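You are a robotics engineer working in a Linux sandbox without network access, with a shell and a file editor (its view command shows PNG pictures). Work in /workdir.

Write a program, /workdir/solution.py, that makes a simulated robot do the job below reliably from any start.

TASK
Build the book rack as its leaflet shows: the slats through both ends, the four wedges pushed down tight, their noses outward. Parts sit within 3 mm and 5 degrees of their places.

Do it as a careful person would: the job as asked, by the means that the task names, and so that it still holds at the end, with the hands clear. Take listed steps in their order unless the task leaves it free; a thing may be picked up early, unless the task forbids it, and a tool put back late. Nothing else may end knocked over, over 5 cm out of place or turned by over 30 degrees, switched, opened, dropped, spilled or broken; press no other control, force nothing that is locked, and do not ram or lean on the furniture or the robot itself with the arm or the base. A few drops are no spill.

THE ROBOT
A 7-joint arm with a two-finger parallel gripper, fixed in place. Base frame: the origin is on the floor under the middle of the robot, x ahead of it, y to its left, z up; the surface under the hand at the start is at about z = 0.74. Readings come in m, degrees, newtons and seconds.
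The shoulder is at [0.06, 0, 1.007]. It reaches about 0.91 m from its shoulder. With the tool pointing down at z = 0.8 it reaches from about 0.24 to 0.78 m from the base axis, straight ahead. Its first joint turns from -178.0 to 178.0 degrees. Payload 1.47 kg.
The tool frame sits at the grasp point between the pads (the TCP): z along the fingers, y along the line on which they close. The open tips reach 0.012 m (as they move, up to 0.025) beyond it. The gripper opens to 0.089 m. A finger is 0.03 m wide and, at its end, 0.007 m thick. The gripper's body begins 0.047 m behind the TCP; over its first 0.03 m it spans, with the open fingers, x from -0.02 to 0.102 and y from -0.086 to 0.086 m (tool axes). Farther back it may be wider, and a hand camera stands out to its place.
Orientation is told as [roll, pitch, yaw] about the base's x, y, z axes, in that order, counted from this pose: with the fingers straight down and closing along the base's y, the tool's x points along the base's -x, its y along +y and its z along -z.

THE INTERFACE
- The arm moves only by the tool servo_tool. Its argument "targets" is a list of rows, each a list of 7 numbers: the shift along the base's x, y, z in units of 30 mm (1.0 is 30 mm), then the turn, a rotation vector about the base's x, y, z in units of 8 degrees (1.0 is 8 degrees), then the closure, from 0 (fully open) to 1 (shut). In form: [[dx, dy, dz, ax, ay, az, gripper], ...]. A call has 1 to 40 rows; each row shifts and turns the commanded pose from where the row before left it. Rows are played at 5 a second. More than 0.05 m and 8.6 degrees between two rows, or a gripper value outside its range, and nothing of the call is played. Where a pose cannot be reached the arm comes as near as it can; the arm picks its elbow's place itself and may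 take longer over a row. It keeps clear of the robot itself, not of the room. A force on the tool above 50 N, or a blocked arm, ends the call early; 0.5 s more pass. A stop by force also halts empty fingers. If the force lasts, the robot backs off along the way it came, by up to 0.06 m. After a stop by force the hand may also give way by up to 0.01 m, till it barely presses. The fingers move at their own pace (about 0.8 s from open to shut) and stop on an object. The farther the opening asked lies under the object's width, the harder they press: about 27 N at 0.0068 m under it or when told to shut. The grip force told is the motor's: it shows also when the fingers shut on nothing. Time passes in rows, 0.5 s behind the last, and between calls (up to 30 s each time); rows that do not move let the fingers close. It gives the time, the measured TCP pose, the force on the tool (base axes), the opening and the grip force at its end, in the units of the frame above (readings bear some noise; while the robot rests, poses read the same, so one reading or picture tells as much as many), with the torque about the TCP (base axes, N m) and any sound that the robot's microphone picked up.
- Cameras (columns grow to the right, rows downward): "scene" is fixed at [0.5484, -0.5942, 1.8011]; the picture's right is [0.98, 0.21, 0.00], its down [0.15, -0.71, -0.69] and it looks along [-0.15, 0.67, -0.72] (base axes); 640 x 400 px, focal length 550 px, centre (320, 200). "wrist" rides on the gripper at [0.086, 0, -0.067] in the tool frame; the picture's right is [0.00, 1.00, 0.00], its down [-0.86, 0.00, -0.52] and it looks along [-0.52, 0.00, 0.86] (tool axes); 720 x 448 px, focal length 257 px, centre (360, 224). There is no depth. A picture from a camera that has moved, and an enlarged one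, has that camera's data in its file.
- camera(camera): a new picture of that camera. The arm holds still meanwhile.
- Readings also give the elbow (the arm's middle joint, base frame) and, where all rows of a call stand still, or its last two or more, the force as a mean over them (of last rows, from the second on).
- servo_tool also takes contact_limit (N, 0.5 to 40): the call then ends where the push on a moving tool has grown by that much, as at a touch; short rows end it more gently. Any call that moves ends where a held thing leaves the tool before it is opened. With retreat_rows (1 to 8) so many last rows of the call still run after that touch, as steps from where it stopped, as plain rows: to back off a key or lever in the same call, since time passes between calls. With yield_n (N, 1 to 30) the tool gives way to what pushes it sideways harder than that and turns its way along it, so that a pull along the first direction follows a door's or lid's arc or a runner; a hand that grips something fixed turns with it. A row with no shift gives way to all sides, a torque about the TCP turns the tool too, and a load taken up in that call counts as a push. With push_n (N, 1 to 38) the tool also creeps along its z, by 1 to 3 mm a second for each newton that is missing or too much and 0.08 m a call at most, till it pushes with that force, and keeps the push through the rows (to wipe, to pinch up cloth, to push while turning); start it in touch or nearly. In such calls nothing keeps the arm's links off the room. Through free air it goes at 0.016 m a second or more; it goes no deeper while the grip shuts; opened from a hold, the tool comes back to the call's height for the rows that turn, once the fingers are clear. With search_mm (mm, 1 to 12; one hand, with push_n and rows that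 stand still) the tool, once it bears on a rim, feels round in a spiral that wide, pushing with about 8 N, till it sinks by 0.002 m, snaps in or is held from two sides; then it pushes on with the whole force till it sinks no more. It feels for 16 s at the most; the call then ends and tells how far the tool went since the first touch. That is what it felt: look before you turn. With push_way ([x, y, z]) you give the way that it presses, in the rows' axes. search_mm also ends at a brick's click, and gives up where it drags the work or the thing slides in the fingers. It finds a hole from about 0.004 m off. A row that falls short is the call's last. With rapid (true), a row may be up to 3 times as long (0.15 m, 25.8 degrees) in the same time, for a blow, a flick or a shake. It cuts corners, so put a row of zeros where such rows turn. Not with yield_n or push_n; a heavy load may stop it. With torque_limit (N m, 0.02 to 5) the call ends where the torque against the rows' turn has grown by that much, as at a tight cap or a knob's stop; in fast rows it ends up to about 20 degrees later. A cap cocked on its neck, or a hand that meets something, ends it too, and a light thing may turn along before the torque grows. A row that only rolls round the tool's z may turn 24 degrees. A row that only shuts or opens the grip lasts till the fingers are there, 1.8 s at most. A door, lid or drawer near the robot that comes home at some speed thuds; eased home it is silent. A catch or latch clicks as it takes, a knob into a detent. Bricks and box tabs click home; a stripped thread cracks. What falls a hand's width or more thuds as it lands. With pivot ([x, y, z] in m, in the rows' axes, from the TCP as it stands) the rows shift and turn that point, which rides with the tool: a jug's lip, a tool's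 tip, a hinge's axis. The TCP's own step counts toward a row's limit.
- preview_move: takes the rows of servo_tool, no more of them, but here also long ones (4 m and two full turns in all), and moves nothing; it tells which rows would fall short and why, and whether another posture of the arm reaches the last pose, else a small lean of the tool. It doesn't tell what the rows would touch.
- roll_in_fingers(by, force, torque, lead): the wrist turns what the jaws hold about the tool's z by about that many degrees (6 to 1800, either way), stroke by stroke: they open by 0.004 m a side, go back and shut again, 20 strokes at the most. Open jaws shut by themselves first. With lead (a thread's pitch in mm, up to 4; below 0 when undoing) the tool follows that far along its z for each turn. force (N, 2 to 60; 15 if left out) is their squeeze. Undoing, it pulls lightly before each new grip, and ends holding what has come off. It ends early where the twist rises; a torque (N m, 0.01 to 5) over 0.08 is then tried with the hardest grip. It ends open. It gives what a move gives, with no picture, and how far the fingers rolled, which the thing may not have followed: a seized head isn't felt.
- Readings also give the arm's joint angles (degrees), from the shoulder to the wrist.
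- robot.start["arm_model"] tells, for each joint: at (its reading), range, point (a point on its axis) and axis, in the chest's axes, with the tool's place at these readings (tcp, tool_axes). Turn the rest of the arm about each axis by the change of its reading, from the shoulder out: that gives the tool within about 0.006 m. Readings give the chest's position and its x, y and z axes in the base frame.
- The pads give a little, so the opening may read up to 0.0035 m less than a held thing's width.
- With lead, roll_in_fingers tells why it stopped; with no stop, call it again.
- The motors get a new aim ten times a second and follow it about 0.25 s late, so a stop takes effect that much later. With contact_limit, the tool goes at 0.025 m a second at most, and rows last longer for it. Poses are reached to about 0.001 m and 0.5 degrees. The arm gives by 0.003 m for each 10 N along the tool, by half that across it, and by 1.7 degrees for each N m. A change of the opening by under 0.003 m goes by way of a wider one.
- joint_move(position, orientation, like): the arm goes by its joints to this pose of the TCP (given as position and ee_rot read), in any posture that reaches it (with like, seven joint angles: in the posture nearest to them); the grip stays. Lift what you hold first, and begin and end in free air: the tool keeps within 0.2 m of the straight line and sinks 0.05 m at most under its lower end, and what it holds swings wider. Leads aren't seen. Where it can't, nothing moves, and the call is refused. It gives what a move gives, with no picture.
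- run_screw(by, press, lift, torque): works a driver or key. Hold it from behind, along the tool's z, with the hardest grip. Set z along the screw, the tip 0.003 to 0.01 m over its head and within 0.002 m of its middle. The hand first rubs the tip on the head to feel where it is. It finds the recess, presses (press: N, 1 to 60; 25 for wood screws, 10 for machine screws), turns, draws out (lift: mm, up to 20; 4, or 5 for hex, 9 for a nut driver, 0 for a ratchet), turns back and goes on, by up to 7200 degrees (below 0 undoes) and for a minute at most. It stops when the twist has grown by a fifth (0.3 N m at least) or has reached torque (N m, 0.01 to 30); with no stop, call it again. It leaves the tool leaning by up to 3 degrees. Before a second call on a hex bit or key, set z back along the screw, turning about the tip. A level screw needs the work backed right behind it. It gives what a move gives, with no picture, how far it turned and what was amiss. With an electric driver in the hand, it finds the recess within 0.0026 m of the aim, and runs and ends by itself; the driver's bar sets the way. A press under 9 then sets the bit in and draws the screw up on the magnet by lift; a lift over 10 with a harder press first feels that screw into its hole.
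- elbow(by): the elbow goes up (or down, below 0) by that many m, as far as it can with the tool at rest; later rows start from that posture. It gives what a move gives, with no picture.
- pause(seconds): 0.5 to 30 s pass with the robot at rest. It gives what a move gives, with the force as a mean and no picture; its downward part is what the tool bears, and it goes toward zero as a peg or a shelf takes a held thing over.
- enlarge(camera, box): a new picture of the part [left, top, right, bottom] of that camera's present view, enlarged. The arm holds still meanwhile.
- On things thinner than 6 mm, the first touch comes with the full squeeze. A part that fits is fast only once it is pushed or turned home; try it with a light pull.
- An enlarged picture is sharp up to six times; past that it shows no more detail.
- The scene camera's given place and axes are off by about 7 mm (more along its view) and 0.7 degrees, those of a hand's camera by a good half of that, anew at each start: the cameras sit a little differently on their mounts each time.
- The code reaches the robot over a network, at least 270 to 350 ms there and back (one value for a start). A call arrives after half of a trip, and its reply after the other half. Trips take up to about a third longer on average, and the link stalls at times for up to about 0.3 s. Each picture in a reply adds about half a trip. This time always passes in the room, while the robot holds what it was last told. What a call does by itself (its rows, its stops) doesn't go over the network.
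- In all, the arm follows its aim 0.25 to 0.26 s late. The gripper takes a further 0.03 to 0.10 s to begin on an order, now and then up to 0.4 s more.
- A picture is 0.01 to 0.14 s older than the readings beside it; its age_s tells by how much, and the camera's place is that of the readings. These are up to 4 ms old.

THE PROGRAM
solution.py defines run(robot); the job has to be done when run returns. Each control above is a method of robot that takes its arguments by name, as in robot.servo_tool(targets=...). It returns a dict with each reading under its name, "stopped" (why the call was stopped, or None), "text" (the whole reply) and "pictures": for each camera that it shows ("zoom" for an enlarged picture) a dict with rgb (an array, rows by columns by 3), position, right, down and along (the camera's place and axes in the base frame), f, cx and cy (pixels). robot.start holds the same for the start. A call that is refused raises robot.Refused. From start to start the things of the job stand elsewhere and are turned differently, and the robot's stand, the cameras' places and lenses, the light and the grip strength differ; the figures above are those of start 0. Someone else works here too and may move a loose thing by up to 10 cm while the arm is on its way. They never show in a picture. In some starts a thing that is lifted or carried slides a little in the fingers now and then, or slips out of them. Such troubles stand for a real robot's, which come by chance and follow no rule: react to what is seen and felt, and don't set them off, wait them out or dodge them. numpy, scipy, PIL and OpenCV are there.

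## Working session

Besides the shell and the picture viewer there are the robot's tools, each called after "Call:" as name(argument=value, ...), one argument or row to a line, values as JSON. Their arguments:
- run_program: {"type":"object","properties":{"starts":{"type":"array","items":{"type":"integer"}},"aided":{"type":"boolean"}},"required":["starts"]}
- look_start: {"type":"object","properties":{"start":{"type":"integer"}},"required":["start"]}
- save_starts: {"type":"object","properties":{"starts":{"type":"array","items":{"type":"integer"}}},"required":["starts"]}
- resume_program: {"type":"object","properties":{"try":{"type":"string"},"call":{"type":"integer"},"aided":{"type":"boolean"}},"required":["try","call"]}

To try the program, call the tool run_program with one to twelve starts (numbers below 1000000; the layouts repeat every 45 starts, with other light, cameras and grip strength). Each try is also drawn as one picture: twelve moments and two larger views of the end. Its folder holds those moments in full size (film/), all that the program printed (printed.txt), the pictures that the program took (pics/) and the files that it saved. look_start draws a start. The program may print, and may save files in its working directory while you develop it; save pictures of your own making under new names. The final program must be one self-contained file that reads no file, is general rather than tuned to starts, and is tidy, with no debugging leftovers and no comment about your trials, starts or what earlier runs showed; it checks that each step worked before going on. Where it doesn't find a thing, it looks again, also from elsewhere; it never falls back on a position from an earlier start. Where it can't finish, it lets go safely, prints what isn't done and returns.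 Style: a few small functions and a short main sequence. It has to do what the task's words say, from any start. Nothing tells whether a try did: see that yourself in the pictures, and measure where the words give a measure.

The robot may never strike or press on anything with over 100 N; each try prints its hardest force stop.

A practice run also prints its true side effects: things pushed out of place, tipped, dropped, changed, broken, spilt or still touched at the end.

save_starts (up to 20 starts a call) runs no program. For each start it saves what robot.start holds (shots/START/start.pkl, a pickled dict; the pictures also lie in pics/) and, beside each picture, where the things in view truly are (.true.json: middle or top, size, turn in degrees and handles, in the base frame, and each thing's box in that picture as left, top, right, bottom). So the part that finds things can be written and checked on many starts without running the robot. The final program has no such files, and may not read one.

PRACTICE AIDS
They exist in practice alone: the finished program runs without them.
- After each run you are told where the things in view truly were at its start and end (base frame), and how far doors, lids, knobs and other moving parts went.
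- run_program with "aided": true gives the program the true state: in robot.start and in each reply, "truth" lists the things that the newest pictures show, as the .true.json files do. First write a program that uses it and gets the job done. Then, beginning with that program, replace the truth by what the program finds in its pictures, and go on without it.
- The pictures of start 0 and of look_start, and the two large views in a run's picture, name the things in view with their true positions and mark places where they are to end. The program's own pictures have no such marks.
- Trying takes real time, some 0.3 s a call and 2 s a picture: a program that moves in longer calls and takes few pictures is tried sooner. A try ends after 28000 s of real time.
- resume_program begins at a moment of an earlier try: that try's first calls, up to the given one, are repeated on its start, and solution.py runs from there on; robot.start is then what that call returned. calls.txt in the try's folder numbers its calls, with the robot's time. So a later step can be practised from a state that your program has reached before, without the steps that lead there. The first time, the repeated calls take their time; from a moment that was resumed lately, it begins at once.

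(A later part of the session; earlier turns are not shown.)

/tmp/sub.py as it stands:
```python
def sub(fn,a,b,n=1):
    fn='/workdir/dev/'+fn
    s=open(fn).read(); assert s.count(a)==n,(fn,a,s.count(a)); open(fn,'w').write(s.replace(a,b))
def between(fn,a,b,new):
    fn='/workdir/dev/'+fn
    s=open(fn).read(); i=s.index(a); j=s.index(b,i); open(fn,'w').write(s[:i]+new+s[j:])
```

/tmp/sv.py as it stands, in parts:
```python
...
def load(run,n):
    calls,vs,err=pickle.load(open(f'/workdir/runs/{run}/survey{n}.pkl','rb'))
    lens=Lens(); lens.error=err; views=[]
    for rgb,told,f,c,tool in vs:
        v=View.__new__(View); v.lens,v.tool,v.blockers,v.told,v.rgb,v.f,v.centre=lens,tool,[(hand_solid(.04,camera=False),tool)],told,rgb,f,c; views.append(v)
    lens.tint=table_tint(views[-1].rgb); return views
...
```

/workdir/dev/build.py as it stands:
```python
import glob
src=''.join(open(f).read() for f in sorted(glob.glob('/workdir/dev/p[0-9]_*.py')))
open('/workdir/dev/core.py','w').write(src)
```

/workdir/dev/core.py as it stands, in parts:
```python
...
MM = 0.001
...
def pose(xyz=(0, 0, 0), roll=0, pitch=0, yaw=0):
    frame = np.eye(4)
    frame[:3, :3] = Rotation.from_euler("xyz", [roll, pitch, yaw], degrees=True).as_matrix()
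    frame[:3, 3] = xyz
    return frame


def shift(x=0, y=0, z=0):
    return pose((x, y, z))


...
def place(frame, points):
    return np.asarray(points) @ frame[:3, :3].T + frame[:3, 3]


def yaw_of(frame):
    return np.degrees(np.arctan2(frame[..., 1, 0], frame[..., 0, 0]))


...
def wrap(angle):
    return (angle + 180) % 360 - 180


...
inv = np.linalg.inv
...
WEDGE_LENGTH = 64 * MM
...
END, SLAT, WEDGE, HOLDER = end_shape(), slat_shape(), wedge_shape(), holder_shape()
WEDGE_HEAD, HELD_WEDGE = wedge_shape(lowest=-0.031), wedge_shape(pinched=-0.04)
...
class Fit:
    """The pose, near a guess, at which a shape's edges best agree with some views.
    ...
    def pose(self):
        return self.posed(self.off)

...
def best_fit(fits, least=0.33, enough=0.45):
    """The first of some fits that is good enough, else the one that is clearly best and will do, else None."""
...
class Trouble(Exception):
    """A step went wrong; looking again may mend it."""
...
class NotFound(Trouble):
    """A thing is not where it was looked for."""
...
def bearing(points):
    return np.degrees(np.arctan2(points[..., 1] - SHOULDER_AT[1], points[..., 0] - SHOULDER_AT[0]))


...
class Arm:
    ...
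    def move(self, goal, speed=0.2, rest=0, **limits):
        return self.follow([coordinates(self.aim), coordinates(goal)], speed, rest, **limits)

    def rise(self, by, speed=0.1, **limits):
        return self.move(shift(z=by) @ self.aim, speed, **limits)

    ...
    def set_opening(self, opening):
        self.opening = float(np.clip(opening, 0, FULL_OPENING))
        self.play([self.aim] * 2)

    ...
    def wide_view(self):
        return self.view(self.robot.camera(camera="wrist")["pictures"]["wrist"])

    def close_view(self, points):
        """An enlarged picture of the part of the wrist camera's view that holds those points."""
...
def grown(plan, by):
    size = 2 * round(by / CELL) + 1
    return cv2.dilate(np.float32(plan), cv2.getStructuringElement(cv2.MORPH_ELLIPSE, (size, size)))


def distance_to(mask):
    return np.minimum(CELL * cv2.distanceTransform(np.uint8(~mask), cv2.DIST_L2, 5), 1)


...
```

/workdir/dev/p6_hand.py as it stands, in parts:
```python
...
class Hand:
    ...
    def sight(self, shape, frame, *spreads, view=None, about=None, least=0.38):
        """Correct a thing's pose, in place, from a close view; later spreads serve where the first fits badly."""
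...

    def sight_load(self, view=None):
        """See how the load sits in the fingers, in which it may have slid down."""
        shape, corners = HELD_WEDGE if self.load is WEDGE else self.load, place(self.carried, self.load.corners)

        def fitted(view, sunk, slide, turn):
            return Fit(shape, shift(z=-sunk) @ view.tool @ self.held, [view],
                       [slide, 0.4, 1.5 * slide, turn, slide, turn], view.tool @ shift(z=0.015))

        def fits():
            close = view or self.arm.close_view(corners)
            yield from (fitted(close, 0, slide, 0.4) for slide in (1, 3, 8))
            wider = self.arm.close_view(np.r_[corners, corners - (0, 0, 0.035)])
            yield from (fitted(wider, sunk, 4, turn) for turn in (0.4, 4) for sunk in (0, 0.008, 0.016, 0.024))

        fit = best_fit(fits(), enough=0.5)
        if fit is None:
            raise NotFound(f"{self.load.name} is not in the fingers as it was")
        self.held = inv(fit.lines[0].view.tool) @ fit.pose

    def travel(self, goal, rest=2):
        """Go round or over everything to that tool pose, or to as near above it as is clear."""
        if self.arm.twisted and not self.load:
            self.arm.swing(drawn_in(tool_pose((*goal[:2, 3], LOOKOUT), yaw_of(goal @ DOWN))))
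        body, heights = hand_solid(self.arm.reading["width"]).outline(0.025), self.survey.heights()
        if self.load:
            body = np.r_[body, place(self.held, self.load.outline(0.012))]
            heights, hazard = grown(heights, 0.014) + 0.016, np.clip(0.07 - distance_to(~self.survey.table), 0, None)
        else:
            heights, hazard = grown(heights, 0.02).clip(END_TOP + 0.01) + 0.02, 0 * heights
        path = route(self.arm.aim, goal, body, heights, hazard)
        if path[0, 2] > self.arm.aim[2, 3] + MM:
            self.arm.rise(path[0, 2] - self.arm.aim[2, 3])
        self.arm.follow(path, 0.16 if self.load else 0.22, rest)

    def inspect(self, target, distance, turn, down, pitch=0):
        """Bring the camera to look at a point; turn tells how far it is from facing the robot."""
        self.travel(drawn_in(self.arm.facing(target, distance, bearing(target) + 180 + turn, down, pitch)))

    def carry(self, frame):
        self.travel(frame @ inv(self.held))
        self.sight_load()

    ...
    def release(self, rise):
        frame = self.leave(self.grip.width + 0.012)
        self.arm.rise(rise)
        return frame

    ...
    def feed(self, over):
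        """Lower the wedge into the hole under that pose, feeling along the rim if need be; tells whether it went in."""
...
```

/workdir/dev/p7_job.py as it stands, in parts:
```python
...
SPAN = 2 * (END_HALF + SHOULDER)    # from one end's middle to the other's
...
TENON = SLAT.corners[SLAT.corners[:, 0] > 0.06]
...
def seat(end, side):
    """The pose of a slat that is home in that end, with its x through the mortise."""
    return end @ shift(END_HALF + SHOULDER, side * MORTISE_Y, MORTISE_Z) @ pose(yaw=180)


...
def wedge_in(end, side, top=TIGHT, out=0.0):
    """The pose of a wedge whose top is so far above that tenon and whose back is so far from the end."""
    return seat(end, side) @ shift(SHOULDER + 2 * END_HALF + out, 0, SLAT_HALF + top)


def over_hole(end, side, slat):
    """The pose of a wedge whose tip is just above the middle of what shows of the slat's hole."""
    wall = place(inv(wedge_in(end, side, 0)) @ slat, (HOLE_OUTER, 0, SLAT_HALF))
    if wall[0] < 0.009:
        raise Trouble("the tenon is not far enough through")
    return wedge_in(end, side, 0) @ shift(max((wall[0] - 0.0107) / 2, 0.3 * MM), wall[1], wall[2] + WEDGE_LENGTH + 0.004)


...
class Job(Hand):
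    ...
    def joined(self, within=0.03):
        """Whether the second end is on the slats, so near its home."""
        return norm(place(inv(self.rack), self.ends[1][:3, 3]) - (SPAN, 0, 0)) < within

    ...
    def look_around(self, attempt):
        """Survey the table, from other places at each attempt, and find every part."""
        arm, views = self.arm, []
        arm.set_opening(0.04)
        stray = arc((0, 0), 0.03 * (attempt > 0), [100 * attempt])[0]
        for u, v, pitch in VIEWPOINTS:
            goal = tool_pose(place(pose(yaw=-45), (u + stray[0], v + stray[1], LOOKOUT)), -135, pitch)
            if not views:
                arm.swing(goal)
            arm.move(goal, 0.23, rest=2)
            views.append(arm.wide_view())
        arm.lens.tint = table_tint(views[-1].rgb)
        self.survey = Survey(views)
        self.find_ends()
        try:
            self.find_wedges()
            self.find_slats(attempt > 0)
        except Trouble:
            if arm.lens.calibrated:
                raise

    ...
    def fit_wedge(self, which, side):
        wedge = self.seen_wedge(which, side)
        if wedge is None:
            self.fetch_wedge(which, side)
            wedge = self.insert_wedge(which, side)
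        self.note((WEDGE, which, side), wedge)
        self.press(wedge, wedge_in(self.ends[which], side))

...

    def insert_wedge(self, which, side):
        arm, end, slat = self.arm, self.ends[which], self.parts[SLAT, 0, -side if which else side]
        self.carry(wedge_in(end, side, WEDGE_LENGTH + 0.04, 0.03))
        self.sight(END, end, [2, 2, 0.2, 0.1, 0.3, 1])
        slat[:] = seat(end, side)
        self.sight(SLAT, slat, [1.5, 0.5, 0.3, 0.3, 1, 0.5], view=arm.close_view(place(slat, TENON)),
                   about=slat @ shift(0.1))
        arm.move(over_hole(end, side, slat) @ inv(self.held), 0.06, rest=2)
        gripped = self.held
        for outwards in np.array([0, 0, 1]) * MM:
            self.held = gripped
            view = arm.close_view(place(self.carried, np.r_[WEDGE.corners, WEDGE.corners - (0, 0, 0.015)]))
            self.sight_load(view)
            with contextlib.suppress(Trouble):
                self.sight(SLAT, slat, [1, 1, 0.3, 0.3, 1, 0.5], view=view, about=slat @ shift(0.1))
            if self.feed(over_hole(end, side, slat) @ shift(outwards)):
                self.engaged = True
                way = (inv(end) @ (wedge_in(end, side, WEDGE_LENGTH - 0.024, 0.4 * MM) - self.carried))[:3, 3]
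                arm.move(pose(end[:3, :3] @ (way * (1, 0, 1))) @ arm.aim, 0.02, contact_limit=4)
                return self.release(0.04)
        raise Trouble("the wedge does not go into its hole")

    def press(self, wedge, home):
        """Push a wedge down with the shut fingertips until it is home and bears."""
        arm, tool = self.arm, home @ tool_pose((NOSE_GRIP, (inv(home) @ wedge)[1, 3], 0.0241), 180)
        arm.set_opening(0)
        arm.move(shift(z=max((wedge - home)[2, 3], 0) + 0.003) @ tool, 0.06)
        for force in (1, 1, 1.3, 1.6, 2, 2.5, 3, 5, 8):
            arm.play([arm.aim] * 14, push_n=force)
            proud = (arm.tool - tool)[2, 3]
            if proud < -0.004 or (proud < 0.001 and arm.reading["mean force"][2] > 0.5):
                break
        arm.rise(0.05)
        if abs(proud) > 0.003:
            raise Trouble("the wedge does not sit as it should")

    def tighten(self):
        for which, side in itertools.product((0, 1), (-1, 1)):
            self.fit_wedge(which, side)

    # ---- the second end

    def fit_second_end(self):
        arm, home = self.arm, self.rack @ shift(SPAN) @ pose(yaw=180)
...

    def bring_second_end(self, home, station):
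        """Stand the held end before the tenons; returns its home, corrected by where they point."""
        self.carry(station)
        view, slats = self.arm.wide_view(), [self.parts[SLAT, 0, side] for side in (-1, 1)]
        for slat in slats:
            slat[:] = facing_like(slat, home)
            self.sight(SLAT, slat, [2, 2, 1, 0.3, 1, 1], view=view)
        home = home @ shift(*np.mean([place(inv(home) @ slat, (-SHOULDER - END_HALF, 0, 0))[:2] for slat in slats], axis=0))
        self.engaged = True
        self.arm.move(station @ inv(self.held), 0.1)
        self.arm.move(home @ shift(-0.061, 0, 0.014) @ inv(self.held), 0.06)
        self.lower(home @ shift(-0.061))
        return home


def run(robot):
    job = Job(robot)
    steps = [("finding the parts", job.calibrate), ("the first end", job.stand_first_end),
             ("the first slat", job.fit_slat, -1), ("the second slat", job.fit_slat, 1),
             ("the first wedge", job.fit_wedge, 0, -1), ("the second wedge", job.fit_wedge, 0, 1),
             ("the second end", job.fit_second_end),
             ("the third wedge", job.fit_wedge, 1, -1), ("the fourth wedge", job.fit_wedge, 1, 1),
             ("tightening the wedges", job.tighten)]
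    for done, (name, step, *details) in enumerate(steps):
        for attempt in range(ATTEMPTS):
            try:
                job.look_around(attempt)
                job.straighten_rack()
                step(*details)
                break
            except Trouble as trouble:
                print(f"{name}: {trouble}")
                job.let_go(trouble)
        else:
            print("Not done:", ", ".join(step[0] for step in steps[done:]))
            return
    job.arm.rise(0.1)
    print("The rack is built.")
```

```bash
cd /workdir/dev; cat p5_plan.py; cat hooks.py stub.py sub.py; cat /tmp/t16.py /tmp/t17.py
```

```text
# ---------------------------------------------------------------- where things go

def patch(x, y):
    """A lattice of points over a rectangle."""
    xs, ys = (np.linspace(low, high, int((high - low) / 0.025) + 2) for low, high in (x, y))
    return np.array([(u, v, 0) for u in xs for v in ys])


# In the rack's frame, which is the first end's with x along the slats:
FLOOR = patch((-0.05, 0.284), (-0.066, 0.066))      # what the parts stand on
PATH = patch((-0.05, 0.322), (-0.066, 0.066))       # what the parts pass over
ROOM = patch((-0.165, 0.35), (-0.105, 0.105))       # what the hand passes over
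STATIONS = [(x, y, heading) for x, heading in ((-0.035, 0), (0.09, 180), (0.213, 180)) for y in (-MORTISE_Y, MORTISE_Y)]
ZONE = {END: ROOM, SLAT: PATH, WEDGE: FLOOR}
SPARE = 0.006
ELBOW_ROOM = 0.12       # from the first end to the middle of a part that is yet to be picked up


def crowding(gap, wanted):
    """What a gap costs: nothing when it is as wide as wanted, and much when it is too narrow."""
    return np.clip(1 - gap / wanted, 0, 1) ** 2 + 1000 * np.clip(SPARE - gap, 0, None) / SPARE


def strain(tool):
    """What it costs to hold the tool so: nothing while that is well within the arm's reach and the wrist's range."""
    slack = 176 - np.abs(wrist_turn(tool)) - 100 * (1 + tool[..., 2, 2])
    return (crowding(reach_left(tool) - 0.005, 0.015) + crowding(slack * MM, 0.03)
            + crowding(radius(wrist_of(tool)) - 0.25, 0.05) + crowding(0.1 * wrist_bend(tool) - 0.01, 0.03))


def cheapest(allowed, cost):
    """Of the poses on the allowed cells, turned anyhow, the one that costs least; and that cost."""
    coarse, options = PLAN[::2, ::2][allowed[::2, ::2]], []
    costs = np.array([cost(coarse, pose(yaw=yaw)) for yaw in range(0, 360, 6)])
    for turn in np.argsort(costs.min(1))[:8]:
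        spots = PLAN[allowed & (norm(PLAN - coarse[costs[turn].argmin()], axis=-1) < 0.02)]
        for yaw in 6 * turn + np.arange(-3, 3):
            fine = cost(spots, pose(yaw=yaw))
            options.append((pose(spots[fine.argmin()] + (0, 0, TABLE), yaw=yaw), fine.min()))
    return min(options, key=lambda option: option[1])


def gap_to(shape, frame):
    return distance_to(relief([(shape, frame)]) > 0)


def in_the_way(shape, frame, rack):
    return gap_to(shape, frame)[cells(place(rack, ZONE[shape]))].min() < SPARE or norm((frame - rack)[:2, 3]) < ELBOW_ROOM


def choose_site(survey, ends, slats):
    """Where to stand the first end, so that there is room to build and little has to be put aside."""
    fixed = survey.heights(ends + slats)
    needs = [(distance_to(fixed > 0), FLOOR, 0.03), (distance_to(fixed > 0.013), PATH, 0.02),
             (distance_to(fixed > 0.08), ROOM, 0.03), (distance_to(~survey.table), FLOOR, 0.07)]
    to_ends, to_slats = ([gap_to(shape, frame) for frame in frames] for shape, frames in ((END, ends), (SLAT, slats)))

    def cost(spots, turn):
        def gap(plan, zone):
            return stamped(plan, spots, place(turn, zone)).min(1)

        total = sum(crowding(gap(plan, zone), wanted) for plan, zone, wanted in needs)
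        total += np.min([2 * crowding(gap(plan, ROOM), 0.03).clip(max=1) for plan in to_ends], axis=0)
        for plan, slat in zip(to_slats, slats):
            total += 2 * crowding(gap(plan, PATH), 0.03).clip(max=1)
            total += np.clip((ELBOW_ROOM + 0.05 - norm((spots - slat[:3, 3])[:, :2], axis=1)) / 0.05, 0, 1)
        for x, y, heading in STATIONS:
            points = spots + place(turn, (x, y, 0))
            slack = np.abs(wrap(yaw_of(turn) + heading - bearing(points)))
            total += crowding((slack - 6) * MM, 0.03) + crowding(0.71 - radius(points), 0.07)
        return total + crowding(0.742 - radius(spots + place(turn, (0.288, 0, 0))), 0.05)

    site, cost = cheapest(survey.table & (radius(PLAN) < 0.72), cost)
    if cost > 100:
        raise NoRoom("there is no room to build")
    return site


def choose_parking(survey, shape, frame, rest, tools, site=None):
    """A level place off the site where a part, lying in that rest, can be held with each of those tool poses."""
    heights = survey.heights([frame])
    taken = (grown(heights, CELL) - heights > 0.003) | (heights > 0.014) | ~survey.table
    allowed = survey.table & (np.abs(radius(PLAN) - 0.55) < 0.17)
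    if site is not None:
        taken |= grown(spanned(np.c_[cells(place(site, ZONE[shape]))]), 0.008) > 0
        allowed &= norm((PLAN - site[:3, 3])[..., :2], axis=-1) > ELBOW_ROOM + 0.01
    level = distance_to(taken)
    corners, hand = place(rest, shape.corners), hand_solid(0.06).outline(0.03)
    footprint = patch(*np.transpose([corners.min(0), corners.max(0)])[:2])
    around = grown(heights + 0.008 * (heights > 0.014), 0.02)

    def cost(spots, turn):
        total = crowding(stamped(level, spots, place(turn, footprint)).min(1), 0.025)
        for tool in turn @ rest @ np.array(tools):
            body, poses = place(tool, hand), np.tile(shift(z=TABLE) @ tool, (len(spots), 1, 1))
            poses[:, :3, 3] += spots
            room = (body[:, 2] + heights[cells(spots)][:, None] - stamped(around, spots, body)).min(1)
            total += 1000 * (room < -0.002) + 2 * strain(poses)
        return total + norm((spots - frame[:3, 3])[:, :2], axis=1)

    spot, cost = cheapest(allowed, cost)
    if cost > 100:
        raise NoRoom(f"there is no room to put {shape.name} down")
    return shift(z=heights[cells(spot[:3, 3])]) @ spot @ rest


def clearance(heights, points):
    """How far the lowest of some points is above what stands under it."""
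    return (points[..., 2] - TABLE - heights[cells(points)]).min(-1)


def route(start, goal, body, heights, hazard):
    """The way from above one tool pose to another on which a body clears the heights, yet stays low.

    A hand that leans much is upright while it turns.
    """
    a, b = coordinates(start), coordinates(goal)
    share, power = np.linspace(0, 1, 41)[:, None], max(1, np.abs(np.r_[a[4:], b[4:]]).max() / 8)
    bulge, ways = share * (1 - share), []
    for haste in (-1, 0, 1):
        line = a + (share + haste * bulge * np.repeat([0, 1], 3)) * (b - a)
        if power > 1.5:
            line[:, 4:] = a[4:] * (1 - share) ** power + b[4:] * share ** power
        tools = np.array([tool_pose(c[:3], *c[3:]) for c in line])
        turned = body @ tools[:, :3, :3].transpose(0, 2, 1)
        for bend in itertools.product([0, -0.04, 0.04, -0.09, 0.09, -0.16, 0.16], repeat=2):
            path = line + 4 * bulge * np.r_[bend, 0, 0, 0, 0]
            path[:, 2] -= clearance(heights, turned + path[:, None, :3]).clip(max=0)
            steps = np.diff(path, axis=0)
            run = np.cumsum(np.r_[0, norm(steps[:, :2], axis=1) + 2 * MM * norm(steps[:, 3:], axis=1)])
            path[:, 2] = (path[:, 2] - np.abs(run - run[:, None])).max(1)
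            spots = tools[:, :3, 3] = path[:, :3]
            awkward = (np.clip(np.abs(radius(spots) - 0.49) - 0.2, 0, None) + hazard[cells(spots)]
                       + 0.01 * np.clip(np.abs(bearing(spots) - 180 - path[:, 3]) - 168, 0, None)
                       + np.clip(0.25 - wrist_bend(tools), 0, None))
            ways.append((spots[:, 2].mean() + 0.3 * spots[:, 2].max() + 0.1 * run[-1] + 10 * awkward.mean(), path))
    return min(ways, key=lambda way: way[0])[1]
"""dev only: logging wrappers around core"""
import sys,pickle,builtins,time,traceback,functools
sys.path.insert(0,'/workdir/dev')
import core,viz,warnings; warnings.simplefilter('ignore')
from core import *
_f=open('log.txt','w')
def log(*a): builtins.print(*a,file=_f,flush=True)
def both(*a): log('PRINT',*a); builtins.print(*a)
core.print=both
SC=np.array([1e3,1e3,1e3,1,1,1])
def fmt(x,p=1): return np.array2string(np.asarray(x,float),precision=p,suppress_small=True,max_line_width=200,separator=' ').replace('  ',' ').replace('  ',' ')
def pf(f): return fmt(np.r_[f[:3,3]*1e3,Rotation.from_matrix(f[:3,:3]).as_euler('xyz',degrees=True)])
class St: n=0; calls=0; job=None; depth=0; truth=None; pics=[]
class Proxy:
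    def __init__(s,r): s.r=r; s.start=r.start; s.Refused=r.Refused
    def __getattr__(s,k):
        f=getattr(s.r,k)
        def g(**a):
            St.calls+=1
            try: r=f(**a)
            except s.Refused as e: log('REFUSED',k,str(e)[:300]); raise
            if r.get('truth'): St.truth=r['truth']
            if k in('servo_tool','joint_move'):
                lim={x[:4]:y for x,y in a.items() if x not in('targets','position','orientation','like','push_way')}
                snd=[l for l in r['text'].split('\n') if 'sound' in l or 'heard' in l or 'thud' in l]
                if (lim and lim.get('cont')!=6) or r['stopped'] or snd or (k=='joint_move' and St.calls<5) or norm(r['wrist_force'])>5 or 'out of reach' in r['text']:
                    log('   c%d t%.0f'%(St.calls,r['time_s']),k[:5],len(a.get('targets',[])),lim,'at',fmt(np.array(r['position'])*1e3),r['ee_rot'],'F',r['wrist_force'],r.get('mean force',''),'w',r['width'],(r['stopped'] or '').replace('the force on the tool changed by as much as was asked','TOUCH')[:90].split('; the comm')[0],*snd, r['joint angles'] if k=='joint_move' else '')
            return r
        return g
_fi=Fit.__init__
def fi(f,shape,guess,views,spread,*a,**k):
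    _fi(f,shape,guess,views,spread,*a,**k)
    if len(views)>2: St.sv.append('%s %.2f'%(shape.name.split()[-1],f.score)); return
    St.n+=1
    log('   fit',St.n,shape.name,'%.2f'%f.score,'off',fmt(untwist(inv(guess)@f.pose)*SC),'pose',pf(f.pose))
    if shape is HELD_WEDGE: v=views[0]; pickle.dump((cv2.imencode('.jpg',v.rgb,[1,95])[1],v.told,v.f,v.centre,v.tool,v.lens.error,v.lens.tint,guess),open('held%03d.pkl'%St.n,'wb'))
    if f.lines: cv2.imwrite('fit%03d.jpg'%St.n,viz.overlay(f,0,label=str(St.n)),[1,80])
    else: cv2.imwrite('fit%03d.jpg'%St.n,views[0].rgb[...,::-1])
Fit.__init__=fi; St.sv=[]
def trace(cls,name,after=None):
    f=getattr(cls,name)
    def g(s,*a,**k):
        St.job=s if cls is not Arm else St.job
        d=[x.name if isinstance(x,Shape) else pf(x) if getattr(x,'shape',0)==(4,4) else x for x in a if not isinstance(x,(list,View,Grip))]
        log(' '*St.depth+'>',name,*d,'c%d'%St.calls); St.depth+=1
        try: r=f(s,*a,**k)
        finally: St.depth-=1
        if after: after(s,r)
        return r
    setattr(cls,name,g)
def surveyed(j,r):
    log('   survey',*St.sv,'| t%.0f'%j.arm.reading['time_s']); St.sv=[]
    log('   ends',*map(pf,j.ends),'slats',*map(pf,j.slats),'wedges',len(j.wedges))
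_S=Survey.__init__
def si(s,views):
    St.pics.append((St.calls,[(v.rgb,v.told,v.f,v.centre,v.tool) for v in views],views[0].lens.error.copy()))
    if St.keep: pickle.dump(St.pics[-1],open('survey%d.pkl'%St.calls,'wb'))
    _S(s,views)
Survey.__init__=si; St.keep=True
def state(j):
    N=lambda k:(k[0] is SLAT,*k[1:])
    return dict(site=j.site,ends=j.ends,holes=j.holes,fitted={N(k):v for k,v in j.fitted.items()},error=j.arm.lens.error,closure=1-j.arm.opening/FULL_OPENING,mount=j.arm.mount,tint=j.arm.lens.tint)
_la=Job.look_around
def la(j,*a):
    pickle.dump(state(j),open('state%d.pkl'%St.calls,'wb')); return _la(j,*a)
Job.look_around=la
trace(Job,'look_around',surveyed)
trace(Job,'calibrate',lambda j,r:log('   lens',fmt(untwist(j.arm.lens.error)*SC,2)))
trace(Job,'press',lambda j,r:None)
for n in 'stand_first_end fit_slat fit_wedge fit_second_end tighten let_go push_slat retrieve_wedge insert_wedge find_fallen_wedge stow feed free move_rack uncover'.split(): trace(Job,n)
trace(Hand,'pick',lambda j,r:log('   held: width',j.arm.reading['width'],'grip',j.arm.reading['gripper_force'],pf(j.held)))
trace(Hand,'carry'); trace(Hand,'put')
_rt=core.route
def rt(start,goal,body,*a):
    p=_rt(start,goal,body,*a); log('   route z %.0f..%.0f..%.0f'%(p[0,2]*1e3,p[:,2].max()*1e3,p[-1,2]*1e3),'goal',fmt(coordinates(goal)*SC),'turn %.0f'%(p[-1,3]-p[0,3]),'bend %.0f'%(1e3*norm(p[20,:2]-(p[0,:2]+p[-1,:2])/2)));return p
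core.route=rt
_bt=core.bare_tenon
def bt(v,s): r=_bt(v,s); log('   bare %.1f'%(r*1e3)); return r
core.bare_tenon=bt
def go(robot):
    try: core.run(Proxy(robot))
    except Stop: pass
    except Exception: log(traceback.format_exc()); builtins.print('CRASH',traceback.format_exc()[-300:])

def resume(robot,run,call,step,start):
    """continue from the look_around that began after that call"""
    st=pickle.load(open(f'/workdir/runs/{run}/state{call}.pkl','rb'))
    s0=pickle.load(open(f'/workdir/shots/{start}/start.pkl','rb'))
    robot.start['pictures']=s0['pictures']; j=Job(Proxy(robot))
    j.site,j.ends,j.holes=st['site'],st['ends'],st['holes']; j.fitted={(SLAT if k[0] else WEDGE,*k[1:]):v for k,v in st['fitted'].items()}
    j.arm.lens.error,j.arm.opening,j.arm.mount,j.arm.lens.tint=st['error'],(1-st['closure'])*FULL_OPENING,st['mount'],st['tint']
    j.arm.lens.calibrated=True
    return j

_ps=Job.push_slat
def ps(j,side,out):
    arm=j.arm; mv=arm.move
    def ft():
        R=j.carried[:3,:3]; r=arm.reading
        return np.r_[np.array(r['wrist_force'])@R, np.array(r['ft_torque'])@R*100]
    base=ft()
    log('   base',fmt(base),'w',arm.reading['width'],arm.reading['gripper_force'],'slat',pf(inv(seat(j.rack,side))@j.carried))
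    def move(*a,**k):
        r=mv(*a,**k); log('   ft',fmt(ft()-base),'w',arm.reading['width'],arm.reading['gripper_force'],'slat',pf(inv(seat(j.rack,side))@j.carried)); return r
    arm.move=move
    try: return _ps(j,side,out)
    finally: del arm.move
Job.push_slat=ps
_so=Arm.set_opening
def so(a,o):
    _so(a,o)
    if .039<o<.043 and o!=.04: log('   opening %.1f -> %.1f F %.1f'%(o*1e3,a.reading['width']*1e3,a.reading['gripper_force']))
Arm.set_opening=so
trace(Job,'park')
class Stop(Exception): pass
def until(name):
    def stop(*a): raise Stop()
    setattr(Job,name,stop)

trace(Job,'park_wedge'); trace(Job,'study_wedge',lambda j,r:log('   studied',*St.sv,pf(r)) or St.sv.clear())
_cb=core.cream_body
def cb(views,centre,things):
    pts=_cb(views,centre,things); St.sv.clear()
    names={id(v):k for k,v in vars(core).items() if isinstance(v,Shape)}
    pickle.dump(([(v.rgb,v.told,v.f,v.centre,v.tool) for v in views],views[0].lens.error,views[0].lens.tint,centre,[(names[id(s)],f) for s,f in things]),open('study%d.pkl'%St.calls,'wb'))
    log('   cream',len(pts),'c%d'%St.calls); return pts
core.cream_body=cb
def drops(shape,seed):
    """let the load go at a random place of its first carry in each step"""
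    rng=np.random.default_rng(seed); armed=set(); _tr=Hand.travel
    def travel(j,goal,*a,**k):
        key=(j.count(SLAT),j.count(WEDGE))
        if j.load is not shape or key in armed or (shape is WEDGE and j.grip is not WEDGE_GRIP): return _tr(j,goal,*a,**k)
        armed.add(key); arm=j.arm; play=arm.play; share=rng.uniform(.12,.95)
        def cut(frames,**lim):
            if len(frames)<9 or norm(frames[-1][:2,3]-arm.aim[:2,3])<.03: return play(frames,**lim)
            frames=frames[:40]; n=int(share*len(frames)); frames=frames[:n+4]
            rows=[[*map(float,difference(b,a)/([.03]*3+[8]*3)),1-(arm.opening if i<n-1 else j.grip.width+.008)/FULL_OPENING] for i,(a,b) in enumerate(zip([arm.aim]+frames,frames))]
            arm.reading=arm.robot.servo_tool(targets=rows); arm.aim=arm.tool; arm.opening=j.grip.width+.008
            log('   DROP at %.2f'%share,pf(frames[n]@j.held)); raise Slip('dropped on purpose')
        arm.play=cut
        try: return _tr(j,goal,*a,**k)
        finally: del arm.play
    Hand.travel=travel

def go_on(robot,table,steps=1):
    """table: (run,call,step index); the one whose calls.txt time matches is taken"""
    import re
    t=robot.start['time_s']
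    def when(run,call):
        for l in open(f'/workdir/runs/{run}/calls.txt'):
            m=re.match(r'\s*(\d+)\D+([\d.]+)',l)
            if m and int(m[1])==call: return float(m[2])
    run,call,k=min(table,key=lambda r:abs(when(*r[:2])-t)); log('resume',run,call,t,when(run,call))
    job=resume(robot,run,call,k,int(run.split('start')[1])%45)
    S=[(job.calibrate,),(job.stand_first_end,),(job.fit_slat,-1),(job.fit_slat,1),(job.fit_wedge,0,-1),(job.fit_wedge,0,1),(job.fit_second_end,),(job.fit_wedge,1,-1),(job.fit_wedge,1,1),(job.tighten,)]
    try:
      for step,*d in S[k:k+steps]:
        for attempt in range(1,5):
            try: job.look_around(attempt); job.straighten_rack(); step(*d); break
            except Trouble as e: both(step.__name__,d,e); job.let_go(e)
        else: return both('failed')
      both('done')
    except Exception: log(traceback.format_exc()); builtins.print('CRASH',traceback.format_exc()[-300:])
import sys
sys.path.insert(0,'/workdir/dev')
import hooks
def run(robot): hooks.go(robot)
def sub(fn,a,b,n=1):
    fn='/workdir/dev/'+fn
    s=open(fn).read(); assert s.count(a)==n,(fn,a,s.count(a)); open(fn,'w').write(s.replace(a,b))
def between(fn,a,b,new):
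    fn='/workdir/dev/'+fn
    s=open(fn).read(); i=s.index(a); j=s.index(b,i); open(fn,'w').write(s[:i]+new+s[j:])
import sys; sys.path.insert(0,'/tmp')
from t8 import *
from multiprocessing import Pool
SC=np.array([1e3,1e3,1e3,1,1,1])
def held(run,n):
    jpg,told,f,c,tool,err,tint,guess=pickle.load(open(f'/workdir/runs/{run}/held{n:03d}.pkl','rb'))
    lens=Lens(tint); lens.error=err
    v=View.__new__(View); v.lens,v.tool,v.blockers,v.told,v.rgb,v.f,v.centre=lens,tool,[(hand_solid(.012,camera=False),tool)],told,cv2.imdecode(jpg,1),f,c
    return v,guess
def fitted(view,guess,sunk,slide,turn,pitch=0):
    about=view.tool@shift(z=.015)
    return Fit(HELD_WEDGE,shift(z=-sunk)@about@pose(pitch=pitch)@inv(about)@guess,[view],[slide,.4,1.5*slide,turn,slide,turn],about)
def show(f,g):
    tip=(place(inv(g)@f.pose,WEDGE_TIP)-WEDGE_TIP)*1e3
    return '%.2f(%.1f %.1f p%.1f)'%(f.score,tip[0],tip[2],untwist(inv(g)@f.pose)[4])
def f(a):
    v,g=held(*a)
    fs=[fitted(v,g,0,s,.4) for s in (1,3,8)]+[fitted(v,g,s,4,.4) for s in (0,.008)]
    b=max(fs,key=lambda f:f.score); re_=[fitted(v,b.pose,0,s,.4) for s in (2,)]
    return '%s %d '%a+' '.join(show(x,g) for x in fs)+' | '+' '.join(show(x,g) for x in re_)
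if __name__=='__main__':
    cs=[('056_start185',n) for n in (91,95,97,99,101,111,114)]+[('049_start135',n) for n in (73,76,78,80)]+[('049_start136',n) for n in (94,98,100,102)]
    for r in Pool(2).imap(f,cs): print(r)
import sys; sys.path.insert(0,'/tmp')
from t16 import *
H=[(0,1,0),(0,3,0),(0,8,0),(0,3,6),(0,3,-6),(.006,3,6),(.006,3,-6),(.012,3,6),(.012,3,-6)]
def g(a):
    v,gs=held(*a); t=time.time()
    fs=[fitted(v,gs,s,sl,.4,p) for s,sl,p in H]; t=time.time()-t
    b=best_fit(fs,enough=1) or fs[0]
    return a,fs.index(b),'%s %d '%a+' '.join(show(x,gs) for x in (fs[0],b))+' | '+' '.join('%.2f'%x.score for x in fs),t
if __name__=='__main__':
    cs=[]
    for d in sorted(glob.glob('/workdir/runs/056_*')+glob.glob('/workdir/runs/049_*')):
        prev=-9
        for n in sorted(int(re.findall(r'(\d+)\.pkl',f)[0]) for f in glob.glob(d+'/held*.pkl')):
            if n!=prev+1: cs.append((d.split('/')[-1],n))
            prev=n
    R=Pool(2).map(g,cs); print(len(R),np.mean([r[3] for r in R]),np.bincount([r[1] for r in R]))
    for r in R:
        if r[1] or float(r[2].split()[2][:4])<.62: print(r[1],r[2])
```

```bash
cd /workdir/dev; cat > /tmp/e57.py <<'EOF'
import sys; sys.path.insert(0,'/workdir/dev')
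from sub import *
between('p6_hand.py','    def sight_load(self, view=None):','    def travel(self','''    def load_view(self, sunk):
        """A close view of the load that also holds it where it has slid down so far."""
        corners = place(self.carried, self.load.corners)
        return self.arm.close_view(np.r_[corners, corners - (0, 0, sunk)])

    def sight_load(self):
        """See how the load sits in the fingers, in which it may have slid and turned; returns the first view."""
        is_wedge = self.load is WEDGE
        close = self.load_view(0.015 * is_wedge)

        def fitted(view, slide, turn, sunk=0, pitch=0):
            pinch = view.tool @ shift(z=0.015)
            guess = shift(z=-sunk) @ pinch @ pose(pitch=pitch) @ inv(pinch) @ view.tool @ self.held
            return Fit(HELD_WEDGE if is_wedge else self.load, guess, [view],
                       [slide, 0.4, 1.5 * slide, turn, slide, turn], pinch)

        def fits():
            near = (fitted(close, slide, 0.4, pitch=pitch) for slide, pitch in ((1, 0), (3, 0), (8, 0), (3, 6), (3, -6)))
            yield best_fit(near, least=-1, enough=1 if is_wedge else 0.5)
            wider = self.load_view(0.035)
            yield from (fitted(wider, 4, turn, sunk) for turn in (0.4, 4) for sunk in (0, 0.008, 0.016, 0.024))

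        fit = best_fit(fits(), enough=0.5)
        if fit is None:
            raise NotFound(f"{self.load.name} is not in the fingers as it was")
        self.held = inv(fit.lines[0].view.tool) @ fit.pose
        return close

''')
sub('p6_hand.py','''            heights, hazard = grown(heights, 0.014) + 0.016, np.clip(0.07 - distance_to(~self.survey.table), 0, None)
''','''            heights = grown(heights, 0.014) + (0.024 if self.load is END else 0.016)
            hazard = np.clip(0.07 - distance_to(~self.survey.table), 0, None)
''')
between('p7_job.py','    def insert_wedge(self','    def press(self','''    def aim_wedge(self, which, side):
        """Hold the wedge over a tenon's hole; returns the pose from which it is to go down."""
        arm, end, slat = self.arm, self.ends[which], self.parts[SLAT, 0, -side if which else side]
        self.carry(wedge_in(end, side, WEDGE_LENGTH + 0.04, 0.03))
        self.sight(END, end, [2, 2, 0.2, 0.1, 0.3, 1], [5, 5, 0.2, 0.1, 0.3, 3])
        slat[:] = seat(end, side)
        view = arm.close_view(place(slat, TENON))
        self.sight(SLAT, slat, [1.5, 0.5, 0.3, 0.3, 1, 0.5], view=view, about=slat @ shift(0.1))
        arm.move(over_hole(end, side, slat) @ inv(self.held), 0.06, rest=2)
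        view = self.sight_load()
        with contextlib.suppress(Trouble):
            self.sight(SLAT, slat, [1, 1, 0.3, 0.3, 1, 0.5], view=view, about=slat @ shift(0.1))
        return over_hole(end, side, slat)

    def insert_wedge(self, which, side):
        end = self.ends[which]
        for outwards in np.array([0, 0, 1]) * MM:
            if self.feed(self.aim_wedge(which, side) @ shift(outwards)):
                self.engaged = True
                way = (inv(end) @ (wedge_in(end, side, WEDGE_LENGTH - 0.024, 0.4 * MM) - self.carried))[:3, 3]
                self.arm.move(pose(end[:3, :3] @ (way * (1, 0, 1))) @ self.arm.aim, 0.02, contact_limit=4)
                return self.release(0.04)
        raise Trouble("the wedge does not go into its hole")

''')
sub('p7_job.py','''            self.fit_wedge(which, side)

    # ---- the second end
''','''            self.fit_wedge(which, side)
        self.check_ends()

    # ---- the second end
''')
between('p7_job.py','''        arm.set_opening(0.04)
        arm.rise(0.08)
''','    def bring_second_end','''        arm.set_opening(0.04)
        arm.rise(0.08)
        self.check_ends()

    def check_ends(self):
        """Look at the rack from above and see that the second end is home."""
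        turn = wrap(2 * (yaw_of(self.rack) + 90 - bearing(self.ends[1][:3, 3]))) / 2
        self.arm.set_opening(0.04)
        self.inspect(place(self.rack, (SPAN / 2, 0, 0.06)), 0.3, turn, 75, 15)
        view = self.arm.wide_view()
        for end in self.ends:
            self.sight(END, end, [3, 2, 0.3, 0.3, 1, 2], view=view)
        if not self.joined(0.004):
            raise Trouble("the second end is not home")

''')
sub('p7_job.py','''    job.arm.rise(0.1)
''','')
EOF
python3 /tmp/e57.py && python3 build.py && python3 -c "import core" ; ls /workdir/runs | tail -14; grep -n "PRINT" /workdir/runs/056_start187/log.txt
```

```text
055_start145
055_start146
056_start147
056_start148
056_start149
056_start150
056_start151
056_start152
056_start153
056_start154
056_start180
056_start182
056_start185
056_start187
57:PRINT the first end: an end is not where it was
100:PRINT the first slat: the slat does not go into its mortise
152:PRINT the first slat: the slat is not home
367:PRINT The rack is built.
```

```bash
cd /workdir/runs/056_start187; sed -n 40,185p log.txt | cut -c1-210
```

```text
 > put [464. 456. 740. 0. 0. -44.] c53
  > carry [464. 456. 740. 0. 0. -44.] c53
   route z 839..839..839 goal [ 464. 456. 823. -134. -0. 0.] turn 74 bend 0
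   fit 17 an end 0.38 off [-0.4 -2.9 0.5 -1.6 0.2 -0.1] pose [462.9 451.5 754.4 -1.3 -0.1 -44. ]
   fit 18 an end 0.73 off [-0.3 -6.6 -5.9 -6.4 0.4 -0.1] pose [460.4 448.8 748. -6.1 0. -44. ]
   c57 t144 servo 2 {} at [462.9 452.2 837. ] [0.2, 6.1, -133.8] F [0.3, -0.4, 6.1]  w 0.0178  
   c58 t145 servo 1 {} at [462.9 452.7 836.7] [0.3, 6.2, -133.8] F [0.9, -0.2, 6.1]  w 0.0178  
   c59 t146 servo 1 {} at [462.9 452.5 836.5] [0.3, 6.4, -133.9] F [1.8, 0.3, 8.4]  w 0.0178  
   c60 t147 servo 1 {} at [462.7 453. 836.4] [0.5, 6.5, -133.9] F [0.3, -4.1, 11.6]  w 0.0178  
   c61 t148 servo 1 {} at [462.6 453. 836.3] [0.5, 6.7, -133.9] F [0.4, -5.8, 15.0]  w 0.0178  
   c62 t149 servo 1 {} at [462.6 453.1 836.3] [0.5, 6.7, -134.0] F [-0.4, -5.9, 15.5]  w 0.0178  
   c63 t150 servo 1 {} at [462.5 453.3 836.2] [0.5, 6.8, -134.0] F [0.9, -7.0, 16.7]  w 0.0178  
   c64 t151 servo 1 {} at [462.5 453.5 836.2] [0.5, 6.9, -134.0] F [0.3, -8.0, 17.9]  w 0.0178  
   c65 t152 servo 1 {} at [462.5 456.2 836.1] [0.5, 7.2, -134.0] F [1.2, -5.4, 19.1]  w 0.0178  
   c66 t153 servo 1 {} at [462.4 456.2 836. ] [0.5, 7.5, -134.0] F [2.2, -3.2, 19.7]  w 0.0178  
   c67 t155 servo 4 {'cont': 3} at [462.1 456.2 835.7] [0.4, 7.8, -134.0] F [-0.7, -0.1, -0.7]  w 0.0178 stopped in row 3: TOUCH 
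   fit 19 an end 0.25 off [ 0.6 -1.1 0.1 -0.3 -0.4 0.1] pose [465.8 458.7 746.8 1.1 -0.4 -44. ]
PRINT the first end: an end is not where it was
> let_go an end is not where it was c71
> look_around 1 c73
   survey end 0.66 end 0.71 holder 0.60 slat 0.74 slat 0.71 slat 0.75 slat 0.74 slat 0.74 slat 0.71 slat 0.71 slat 0.71 board 0.65 | t185
   ends [459.7 453.9 748.1 -6.1 0.1 -44.1] [505.3 131.1 745.6 -4.6 0. 65.9] slats [357.8 425.1 747.2 -0.2 -0. 43.3] [205.3 593.6 769.2 -0.5 -0.1 44.1] wedges 4
> stand_first_end c86
 > free [357.8 425.1 747.2 -0.2 -0. 43.3] c86
 > free [205.3 593.6 769.2 -0.5 -0.1 44.1] c86
 > pick an end [505.3 131.1 745.6 -4.6 0. 65.9] c86
   route z 1090..1090..918 goal [ 499.2 133.9 903.3 -204.1 4.6 0. ] turn -69 bend 0
   fit 20 an end 0.68 off [ 0.7 -1.3 0.8 0. -0.1 -0.1] pose [506.6 131.2 746.5 -4.6 -0. 65.8]
   held: width 0.0182 grip 28.8 [ 0. -0. 83. 180. 0. -90.]
 > put [440. 160. 740. 0. 0. 48.] c94
  > carry [440. 160. 740. 0. 0. 48.] c94
   route z 848..855..855 goal [ 440. 160. 823. -222. -0. 0.] turn -18 bend 0
   fit 21 an end 0.13 off [ 0. 1.1 -0.4 0.5 0.2 0.1] pose [440.8 159.9 772.1 0.3 -0.1 48.2]
   fit 22 an end 0.21 off [-0.1 -8.9 -5.3 -2.1 0.2 0.1] pose [448.2 153.2 767.2 -2.3 0. 48.1]
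   fit 23 an end 0.66 off [ -0.6 -6.2 -29.8 1.2 0.3 -0.2] pose [446. 154.6 742.8 1. 0. 47.9]
   c100 t227 servo 4 {'cont': 3} at [433.5 165.5 853.7] [-0.1, 1.1, 138.1] F [-0.9, 1.2, -1.4]  w 0.0182 stopped in row 3: TOUCH 
   fit 24 an end 0.69 off [ 0.7 -0.5 -0.2 0.1 -0.2 -0. ] pose [440.4 159.8 740.9 0.2 -0. 47.9]
> look_around 0 c104
   survey end 0.68 end 0.67 holder 0.61 slat 0.77 slat 0.73 board 0.66 | t255
   ends [439.1 159.9 740.6 0. 0. 47.8] [459.5 453.7 748.2 -6. 0.1 -44. ] slats [357.5 425. 747.1 -0.3 0. 43.3] [204.9 593.5 769. -0.6 -0.1 44.1] wedges 4
> fit_slat -1 c117
 > stand_first_end c117
 > pick a slat [ 357.5 425. 747.1 0.3 -0. -136.7] c117
  > free [ 357.5 425. 747.1 0.3 -0. -136.7] c117
   route z 1090..1090..917 goal [345. 413.4 867.6 43.3 -5. -0.3] turn 178 bend 0
   fit 25 a slat 0.83 off [ 0.2 -0.5 -0.5 -0.1 0. 0. ] pose [358. 424.8 746.7 -0.5 0. 43.3]
   opening 40.3 -> 41.9 F 3.7
   held: width 0.0419 grip 3.7 [-15.2 0. 21.8 180. -5. 180. ]
 > carry [ 602.6 246.6 845.6 0. -8. -132.2] c126
   route z 911..916..863 goal [ 615.8 261.3 863.5 -132.2 -13.  0. ] turn -175 bend 127
   fit 26 a slat 0.35 off [ 2.1 0.7 -2.2 0. 1.5 0.3] pose [ 600.8 245.7 843.6 -0.1 -6. -131.5]
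   fit 27 a slat 0.75 off [ 1.1 0. -7.5 -0.1 6.1 -0.3] pose [ 600.5 246.4 838.2 -0.2 -1.5 -132.1]
   fit 28 an end 0.74 off [-0. -0.4 0.1 0. -0. -0.3] pose [439.4 159.7 740.7 0. -0. 47.5]
   fit 29 a slat 0.81 off [-0. 0. -0. -0.1 0.1 0. ] pose [ 573.5 258.6 786.1 -0.2 0.5 -132.2]
   base [-0.1 -0.1 -0.3 -0. -0. 1. ] w 0.0419 2.9 slat [-59.6 1.4 2.4 -0.2 1.1 -0.5]
 > push_slat -1 0.06 c135
   ft [-0.1 0.7 -0.7 -1.4 4.3 6. ] w 0.0419 3.7 slat [-27.7 0.4 1.8 -0.2 1.1 -0.5]
   fit 30 a slat 0.80 off [-0. 0.1 0. 0. -0.3 0.2] pose [ 543.3 223.3 787.7 -0.3 0.9 -132.7]
   bare 40.3
   ft [-0.3 -1. -0.4 1.5 2.8 -1. ] w 0.0419 4.0 slat [-58.3 0.4 1.4 -0.2 0.8 -0.4]
PRINT the first slat: the slat does not go into its mortise
> let_go the slat does not go into its mortise c139
 > put [358. 424.8 746.7 0. 0. 43.3] c139
  > carry [358. 424.8 746.7 0. 0. 43.3] c139
   route z 914..921..916 goal [ 373. 439.3 772.6 -136.6 -10.9 0.1] turn -4 bend 184
   c141 t314 servo 28 {} at [537.2 332.2 815. ] [-0.3, -9.8, -134.5] F [0.8, 3.0, 3.3]  w 0.0403 stopped in row 15: the held thing left the tool 
> look_around 1 c143
   survey end 0.68 end 0.18 end 0.66 holder 0.60 slat 0.72 slat 0.73 slat 0.71 slat 0.71 slat 0.71 slat 0.73 slat 0.72 slat 0.73 board 0.64 | t342
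   ends [432.2 153.2 740.5 0. 0. 44.6] [475.9 489.7 741.7 0. 0. -66.1] slats [205.3 593.7 769.2 -0.5 -0.1 44.1] [620.3 245. 746.5 -0.5 -0.1 46.8] wedges 4
> fit_slat -1 c156
 > stand_first_end c156
  > free [ 205.3 593.7 769.2 0.5 0.1 -135.9] c156
  > free [ 620.3 245. 746.5 0.5 0.1 -133.2] c156
   route z 1090..1090..918 goal [ 620.1 245.1 782.4 -133.2 0.1 0.5] turn 2 bend 0
   c160 t365 servo 5 {'cont': 3} at [619.4 245. 776.2] [0.4, 0.1, -133.3] F [0.0, -0.4, 1.5]  w 0.0 stopped in row 4: TOUCH 
   c161 t368 servo 10 {'push': 6} at [589.1 252.6 776.2] [0.6, 0.6, -133.4] F [2.0, -0.5, 6.1]  w 0.0  
  > pick an end [475.9 489.7 741.7 0. 0. -66.1] c162
   route z 917..917..917 goal [ 475.9 489.7 899.6 -156.1 -0.  0. ] turn -23 bend 0
   fit 31 an end 0.71 off [-0.3 -0.3 -0.6 0. -0. -0.1] pose [476.3 489.6 741.1 0. -0. 113.8]
   held: width 0.0179 grip 27.7 [ 0. -0. 83. 180. 0. -90.]
  > put [296. 348. 740. 0. 0. 23.] c172
   > carry [296. 348. 740. 0. 0. 23.] c172
   route z 839..839..839 goal [296. 348. 823. -67. -0. -0.] turn 90 bend 0
   fit 32 an end 0.68 off [ 0.6 0.6 0.5 -0.1 -0.4 -0.2] pose [292.7 347.8 750.9 -0.6 -0.3 22.9]
   c179 t401 servo 4 {'cont': 3} at [295.7 347.3 823.6] [-0.5, 0.0, -66.9] F [0.7, 0.4, -1.9]  w 0.0179 stopped in row 4: TOUCH 
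   fit 33 an end 0.73 off [ 0.5 0.5 -0.4 0. -0.2 -0. ] pose [295.6 348.4 740.7 -0.1 -0. 22.9]
 > pick a slat [ 586.2 252.9 746.5 0.5 0.1 -133.2] c183
  > free [ 586.2 252.9 746.5 0.5 0.1 -133.2] c183
   route z 919..919..916 goal [ 575.8 242.1 865.6 -133.2 0.1 0.5] turn -66 bend 0
   fit 34 a slat 0.85 off [-3.3 3.2 0.2 0. -0.1 0.9] pose [ 590.9 253.2 746.7 0.5 0. -132.2]
   opening 40.3 -> 42.0 F 3.9
   held: width 0.042 grip 3.9 [ 15. 0. 19.2 180. 0. 180. ]
 > carry [ 480.3 358.2 846.  0.1 -8. -157.1] c192
   route z 790..867..867 goal [ 469. 353.5 867.1 -157.1 -8.  0.1] turn -25 bend 0
   fit 35 a slat 0.80 off [-0.1 0.2 -6.1 -0. -3.1 -0.2] pose [ 479.8 357.5 840.4 0.2 -11. -157. ]
   fit 36 an end 0.73 off [-0.7 0.6 0.1 0.1 -0. -0.2] pose [294.7 348.7 740.8 -0. -0.1 22.7]
   fit 37 a slat 0.81 off [-0.1 0. -0.1 -0. -0. 0. ] pose [ 459.8 381.2 786.  0.3 0.1 -157.1]
   base [-0.1 -0.2 -0.3 -1.3 -0.5 1. ] w 0.042 3.7 slat [-59.6 0.2 2.3 0.3 0.9 -0.3]
 > push_slat -1 0.06 c209
   ft [-0.4 0.3 0.7 1.2 -4.8 0.1] w 0.042 3.9 slat [-27.9 0.5 1. 0.3 0.9 -0.3]
   fit 38 a slat 0.71 off [ 0. -0. -0.1 -0. -0.4 0.1] pose [ 415.4 363.2 787.  0.2 0.5 -157.5]
   bare 29.0
   ft [ 0.8 0.1 -0.2 2.9 -3.4 -0.9] w 0.042 3.6 slat [-15.1 -0.1 -0.7 0.3 0.4 -0.2]
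   fit 39 a slat 0.67 off [ 0.1 0. -0.2 -0.1 -1.1 0. ] pose [ 403.8 358.7 785.1 0.2 -0.6 -157.5]
   bare 15.5
   ft [-0.5 0.3 -0.5 -1.9 8.3 -6.1] w 0.042 4.0 slat [-15.3 -1.3 0.9 0.4 0.6 -0.1]
   ft [-0.7 0.2 -0.1 2. -3. -0.9] w 0.042 3.9 slat [ 5.1 -0.3 1.1 0.4 0.5 -0.1]
   fit 40 a slat 0.60 off [-0. -0. -0.2 -0. -0.1 -0. ] pose [ 385.3 351.4 787.  0.3 0.6 -157.4]
   bare 2.8
   route z 917..941..941 goal [ 318.1 358.7 940.9 -157.5 10.  0. ] turn 0 bend 0
   fit 41 an end 0.77 off [-2.2 0.5 0.1 0. 0. -1.8] pose [288.2 346.9 740.9 0. -0. 20.7]
   fit 42 a slat 0.79 off [-0.6 0.1 -2.6 0. -1.5 -0.2] pose [ 385.3 351.2 784.3 0.5 -1. -157.7]
PRINT the first slat: the slat is not home
> let_go the slat is not home c225
> look_around 2 c227
   survey end 0.61 end 0.65 holder 0.59 slat 0.71 slat 0.74 slat 0.71 slat 0.71 slat 0.71 slat 0.74 slat 0.73 slat 0.74 board 0.63 | t489
   ends [287.8 347.5 741. 0. 0. 21.2] [ 432. 152.9 740.4 0.  0. -135.5] slats [205.3 594. 768.6 -0.4 0. 44.1] [384.5 351.4 784.5 -0.2 1.1 22.3] wedges 4
> fit_slat -1 c240
 > pick a slat [ 384.5 351.4 784.5 0.2 -1.1 -157.7] c240
   route z 1090..1090..916 goal [ 370.9 346. 904. -157.7 -1.1 0.2] turn -23 bend 40
   fit 43 a slat 0.81 off [-0.6 0.7 -0.6 0. 0.1 0. ] pose [ 385.2 351. 783.9 0.2 -1.1 -157.7]
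   opening 40.3 -> 42.0 F 5.4
   held: width 0.042 grip 5.4 [ 15. 0. 19.2 180. 0. 180. ]
   base [ 0.4 -0.8 -1.3 0.5 4.1 -1. ] w 0.042 5.7 slat [-2.1 1.5 1.6 0.1 1.1 -0.8]
 > push_slat -1 0.0025181415327429346 c254
   ft [-0.7 0.4 1.8 -5.8 -4.2 -1.1] w 0.042 5.5 slat [ 3.6 2.7 1.2 0.1 1. -0.8]
   fit 44 a slat 0.57 off [ 0.8 0.2 -0.6 0. -0.7 -0.1] pose [ 379.1 344.8 786.7 -0.1 0.4 -159.8]
   bare 0.8
   route z 916..941..941 goal [ 313.2 355.2 941. -159.7 10.  0. ] turn -0 bend 0
   fit 45 an end 0.77 off [-0.4 0.7 0. 0. 0. -0.7] pose [284.4 345.3 741.1 0. 0. 19.5]
   fit 46 a slat 0.78 off [ 0.3 -0.1 -2.7 0.1 -1.3 -0.1] pose [ 379.4 344.7 783.8 0.2 -1. -159.9]
> look_around 0 c263
   survey end 0.65 end 0.68 holder 0.63 slat 0.76 board 0.68 | t555
   ends [284.1 345.9 741.3 0. 0. 19.7] [ 432.1 153.1 740.3 0.  0. -135.4] slats [205.1 593.8 768.6 -0.8 -0. 44.1] wedges 4
> fit_slat 1 c276
 > pick a slat [ 205.1 593.8 768.6 0.8 0. -135.9] c276
  > free [ 205.1 593.8 768.6 0.8 0. -135.9] c276
   route z 1090..1090..916 goal [ 194.1 583.5 887.8 -135.9 0.  0.8] turn -1 bend 0
   fit 47 a slat 0.80 off [ 0.8 0.6 -1.2 -0.2 -0. 0. ] pose [ 204.9 592.8 767.4 0.6 -0. -135.9]
   opening 40.3 -> 42.0 F 5.5
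   held: width 0.042 grip 5.5 [ 15. 0. 19.2 180. 0. 180. ]
 > carry [ 426.7 463.9 846.3 0. -8. -160.3] c283
   route z 803..867..867 goal [ 415.2 459.8 867.4 -160.3 -8.  0. ] turn -24 bend 0
   fit 48 a slat 0.79 off [-0. 0.2 -0.6 0.1 -0. -0. ] pose [ 426.4 465. 846. -0.4 -8.1 -160.5]
   fit 49 an end 0.76 off [ 0.7 -0.6 -0. -0. 0. -0.4] pose [285. 345.6 741.3 -0. 0. 19.3]
   fit 50 a slat 0.82 off [-0. 0. 0.1 0. -0. -0. ] pose [ 429.2 430.2 786.8 -0.1 -0.3 -161. ]
```

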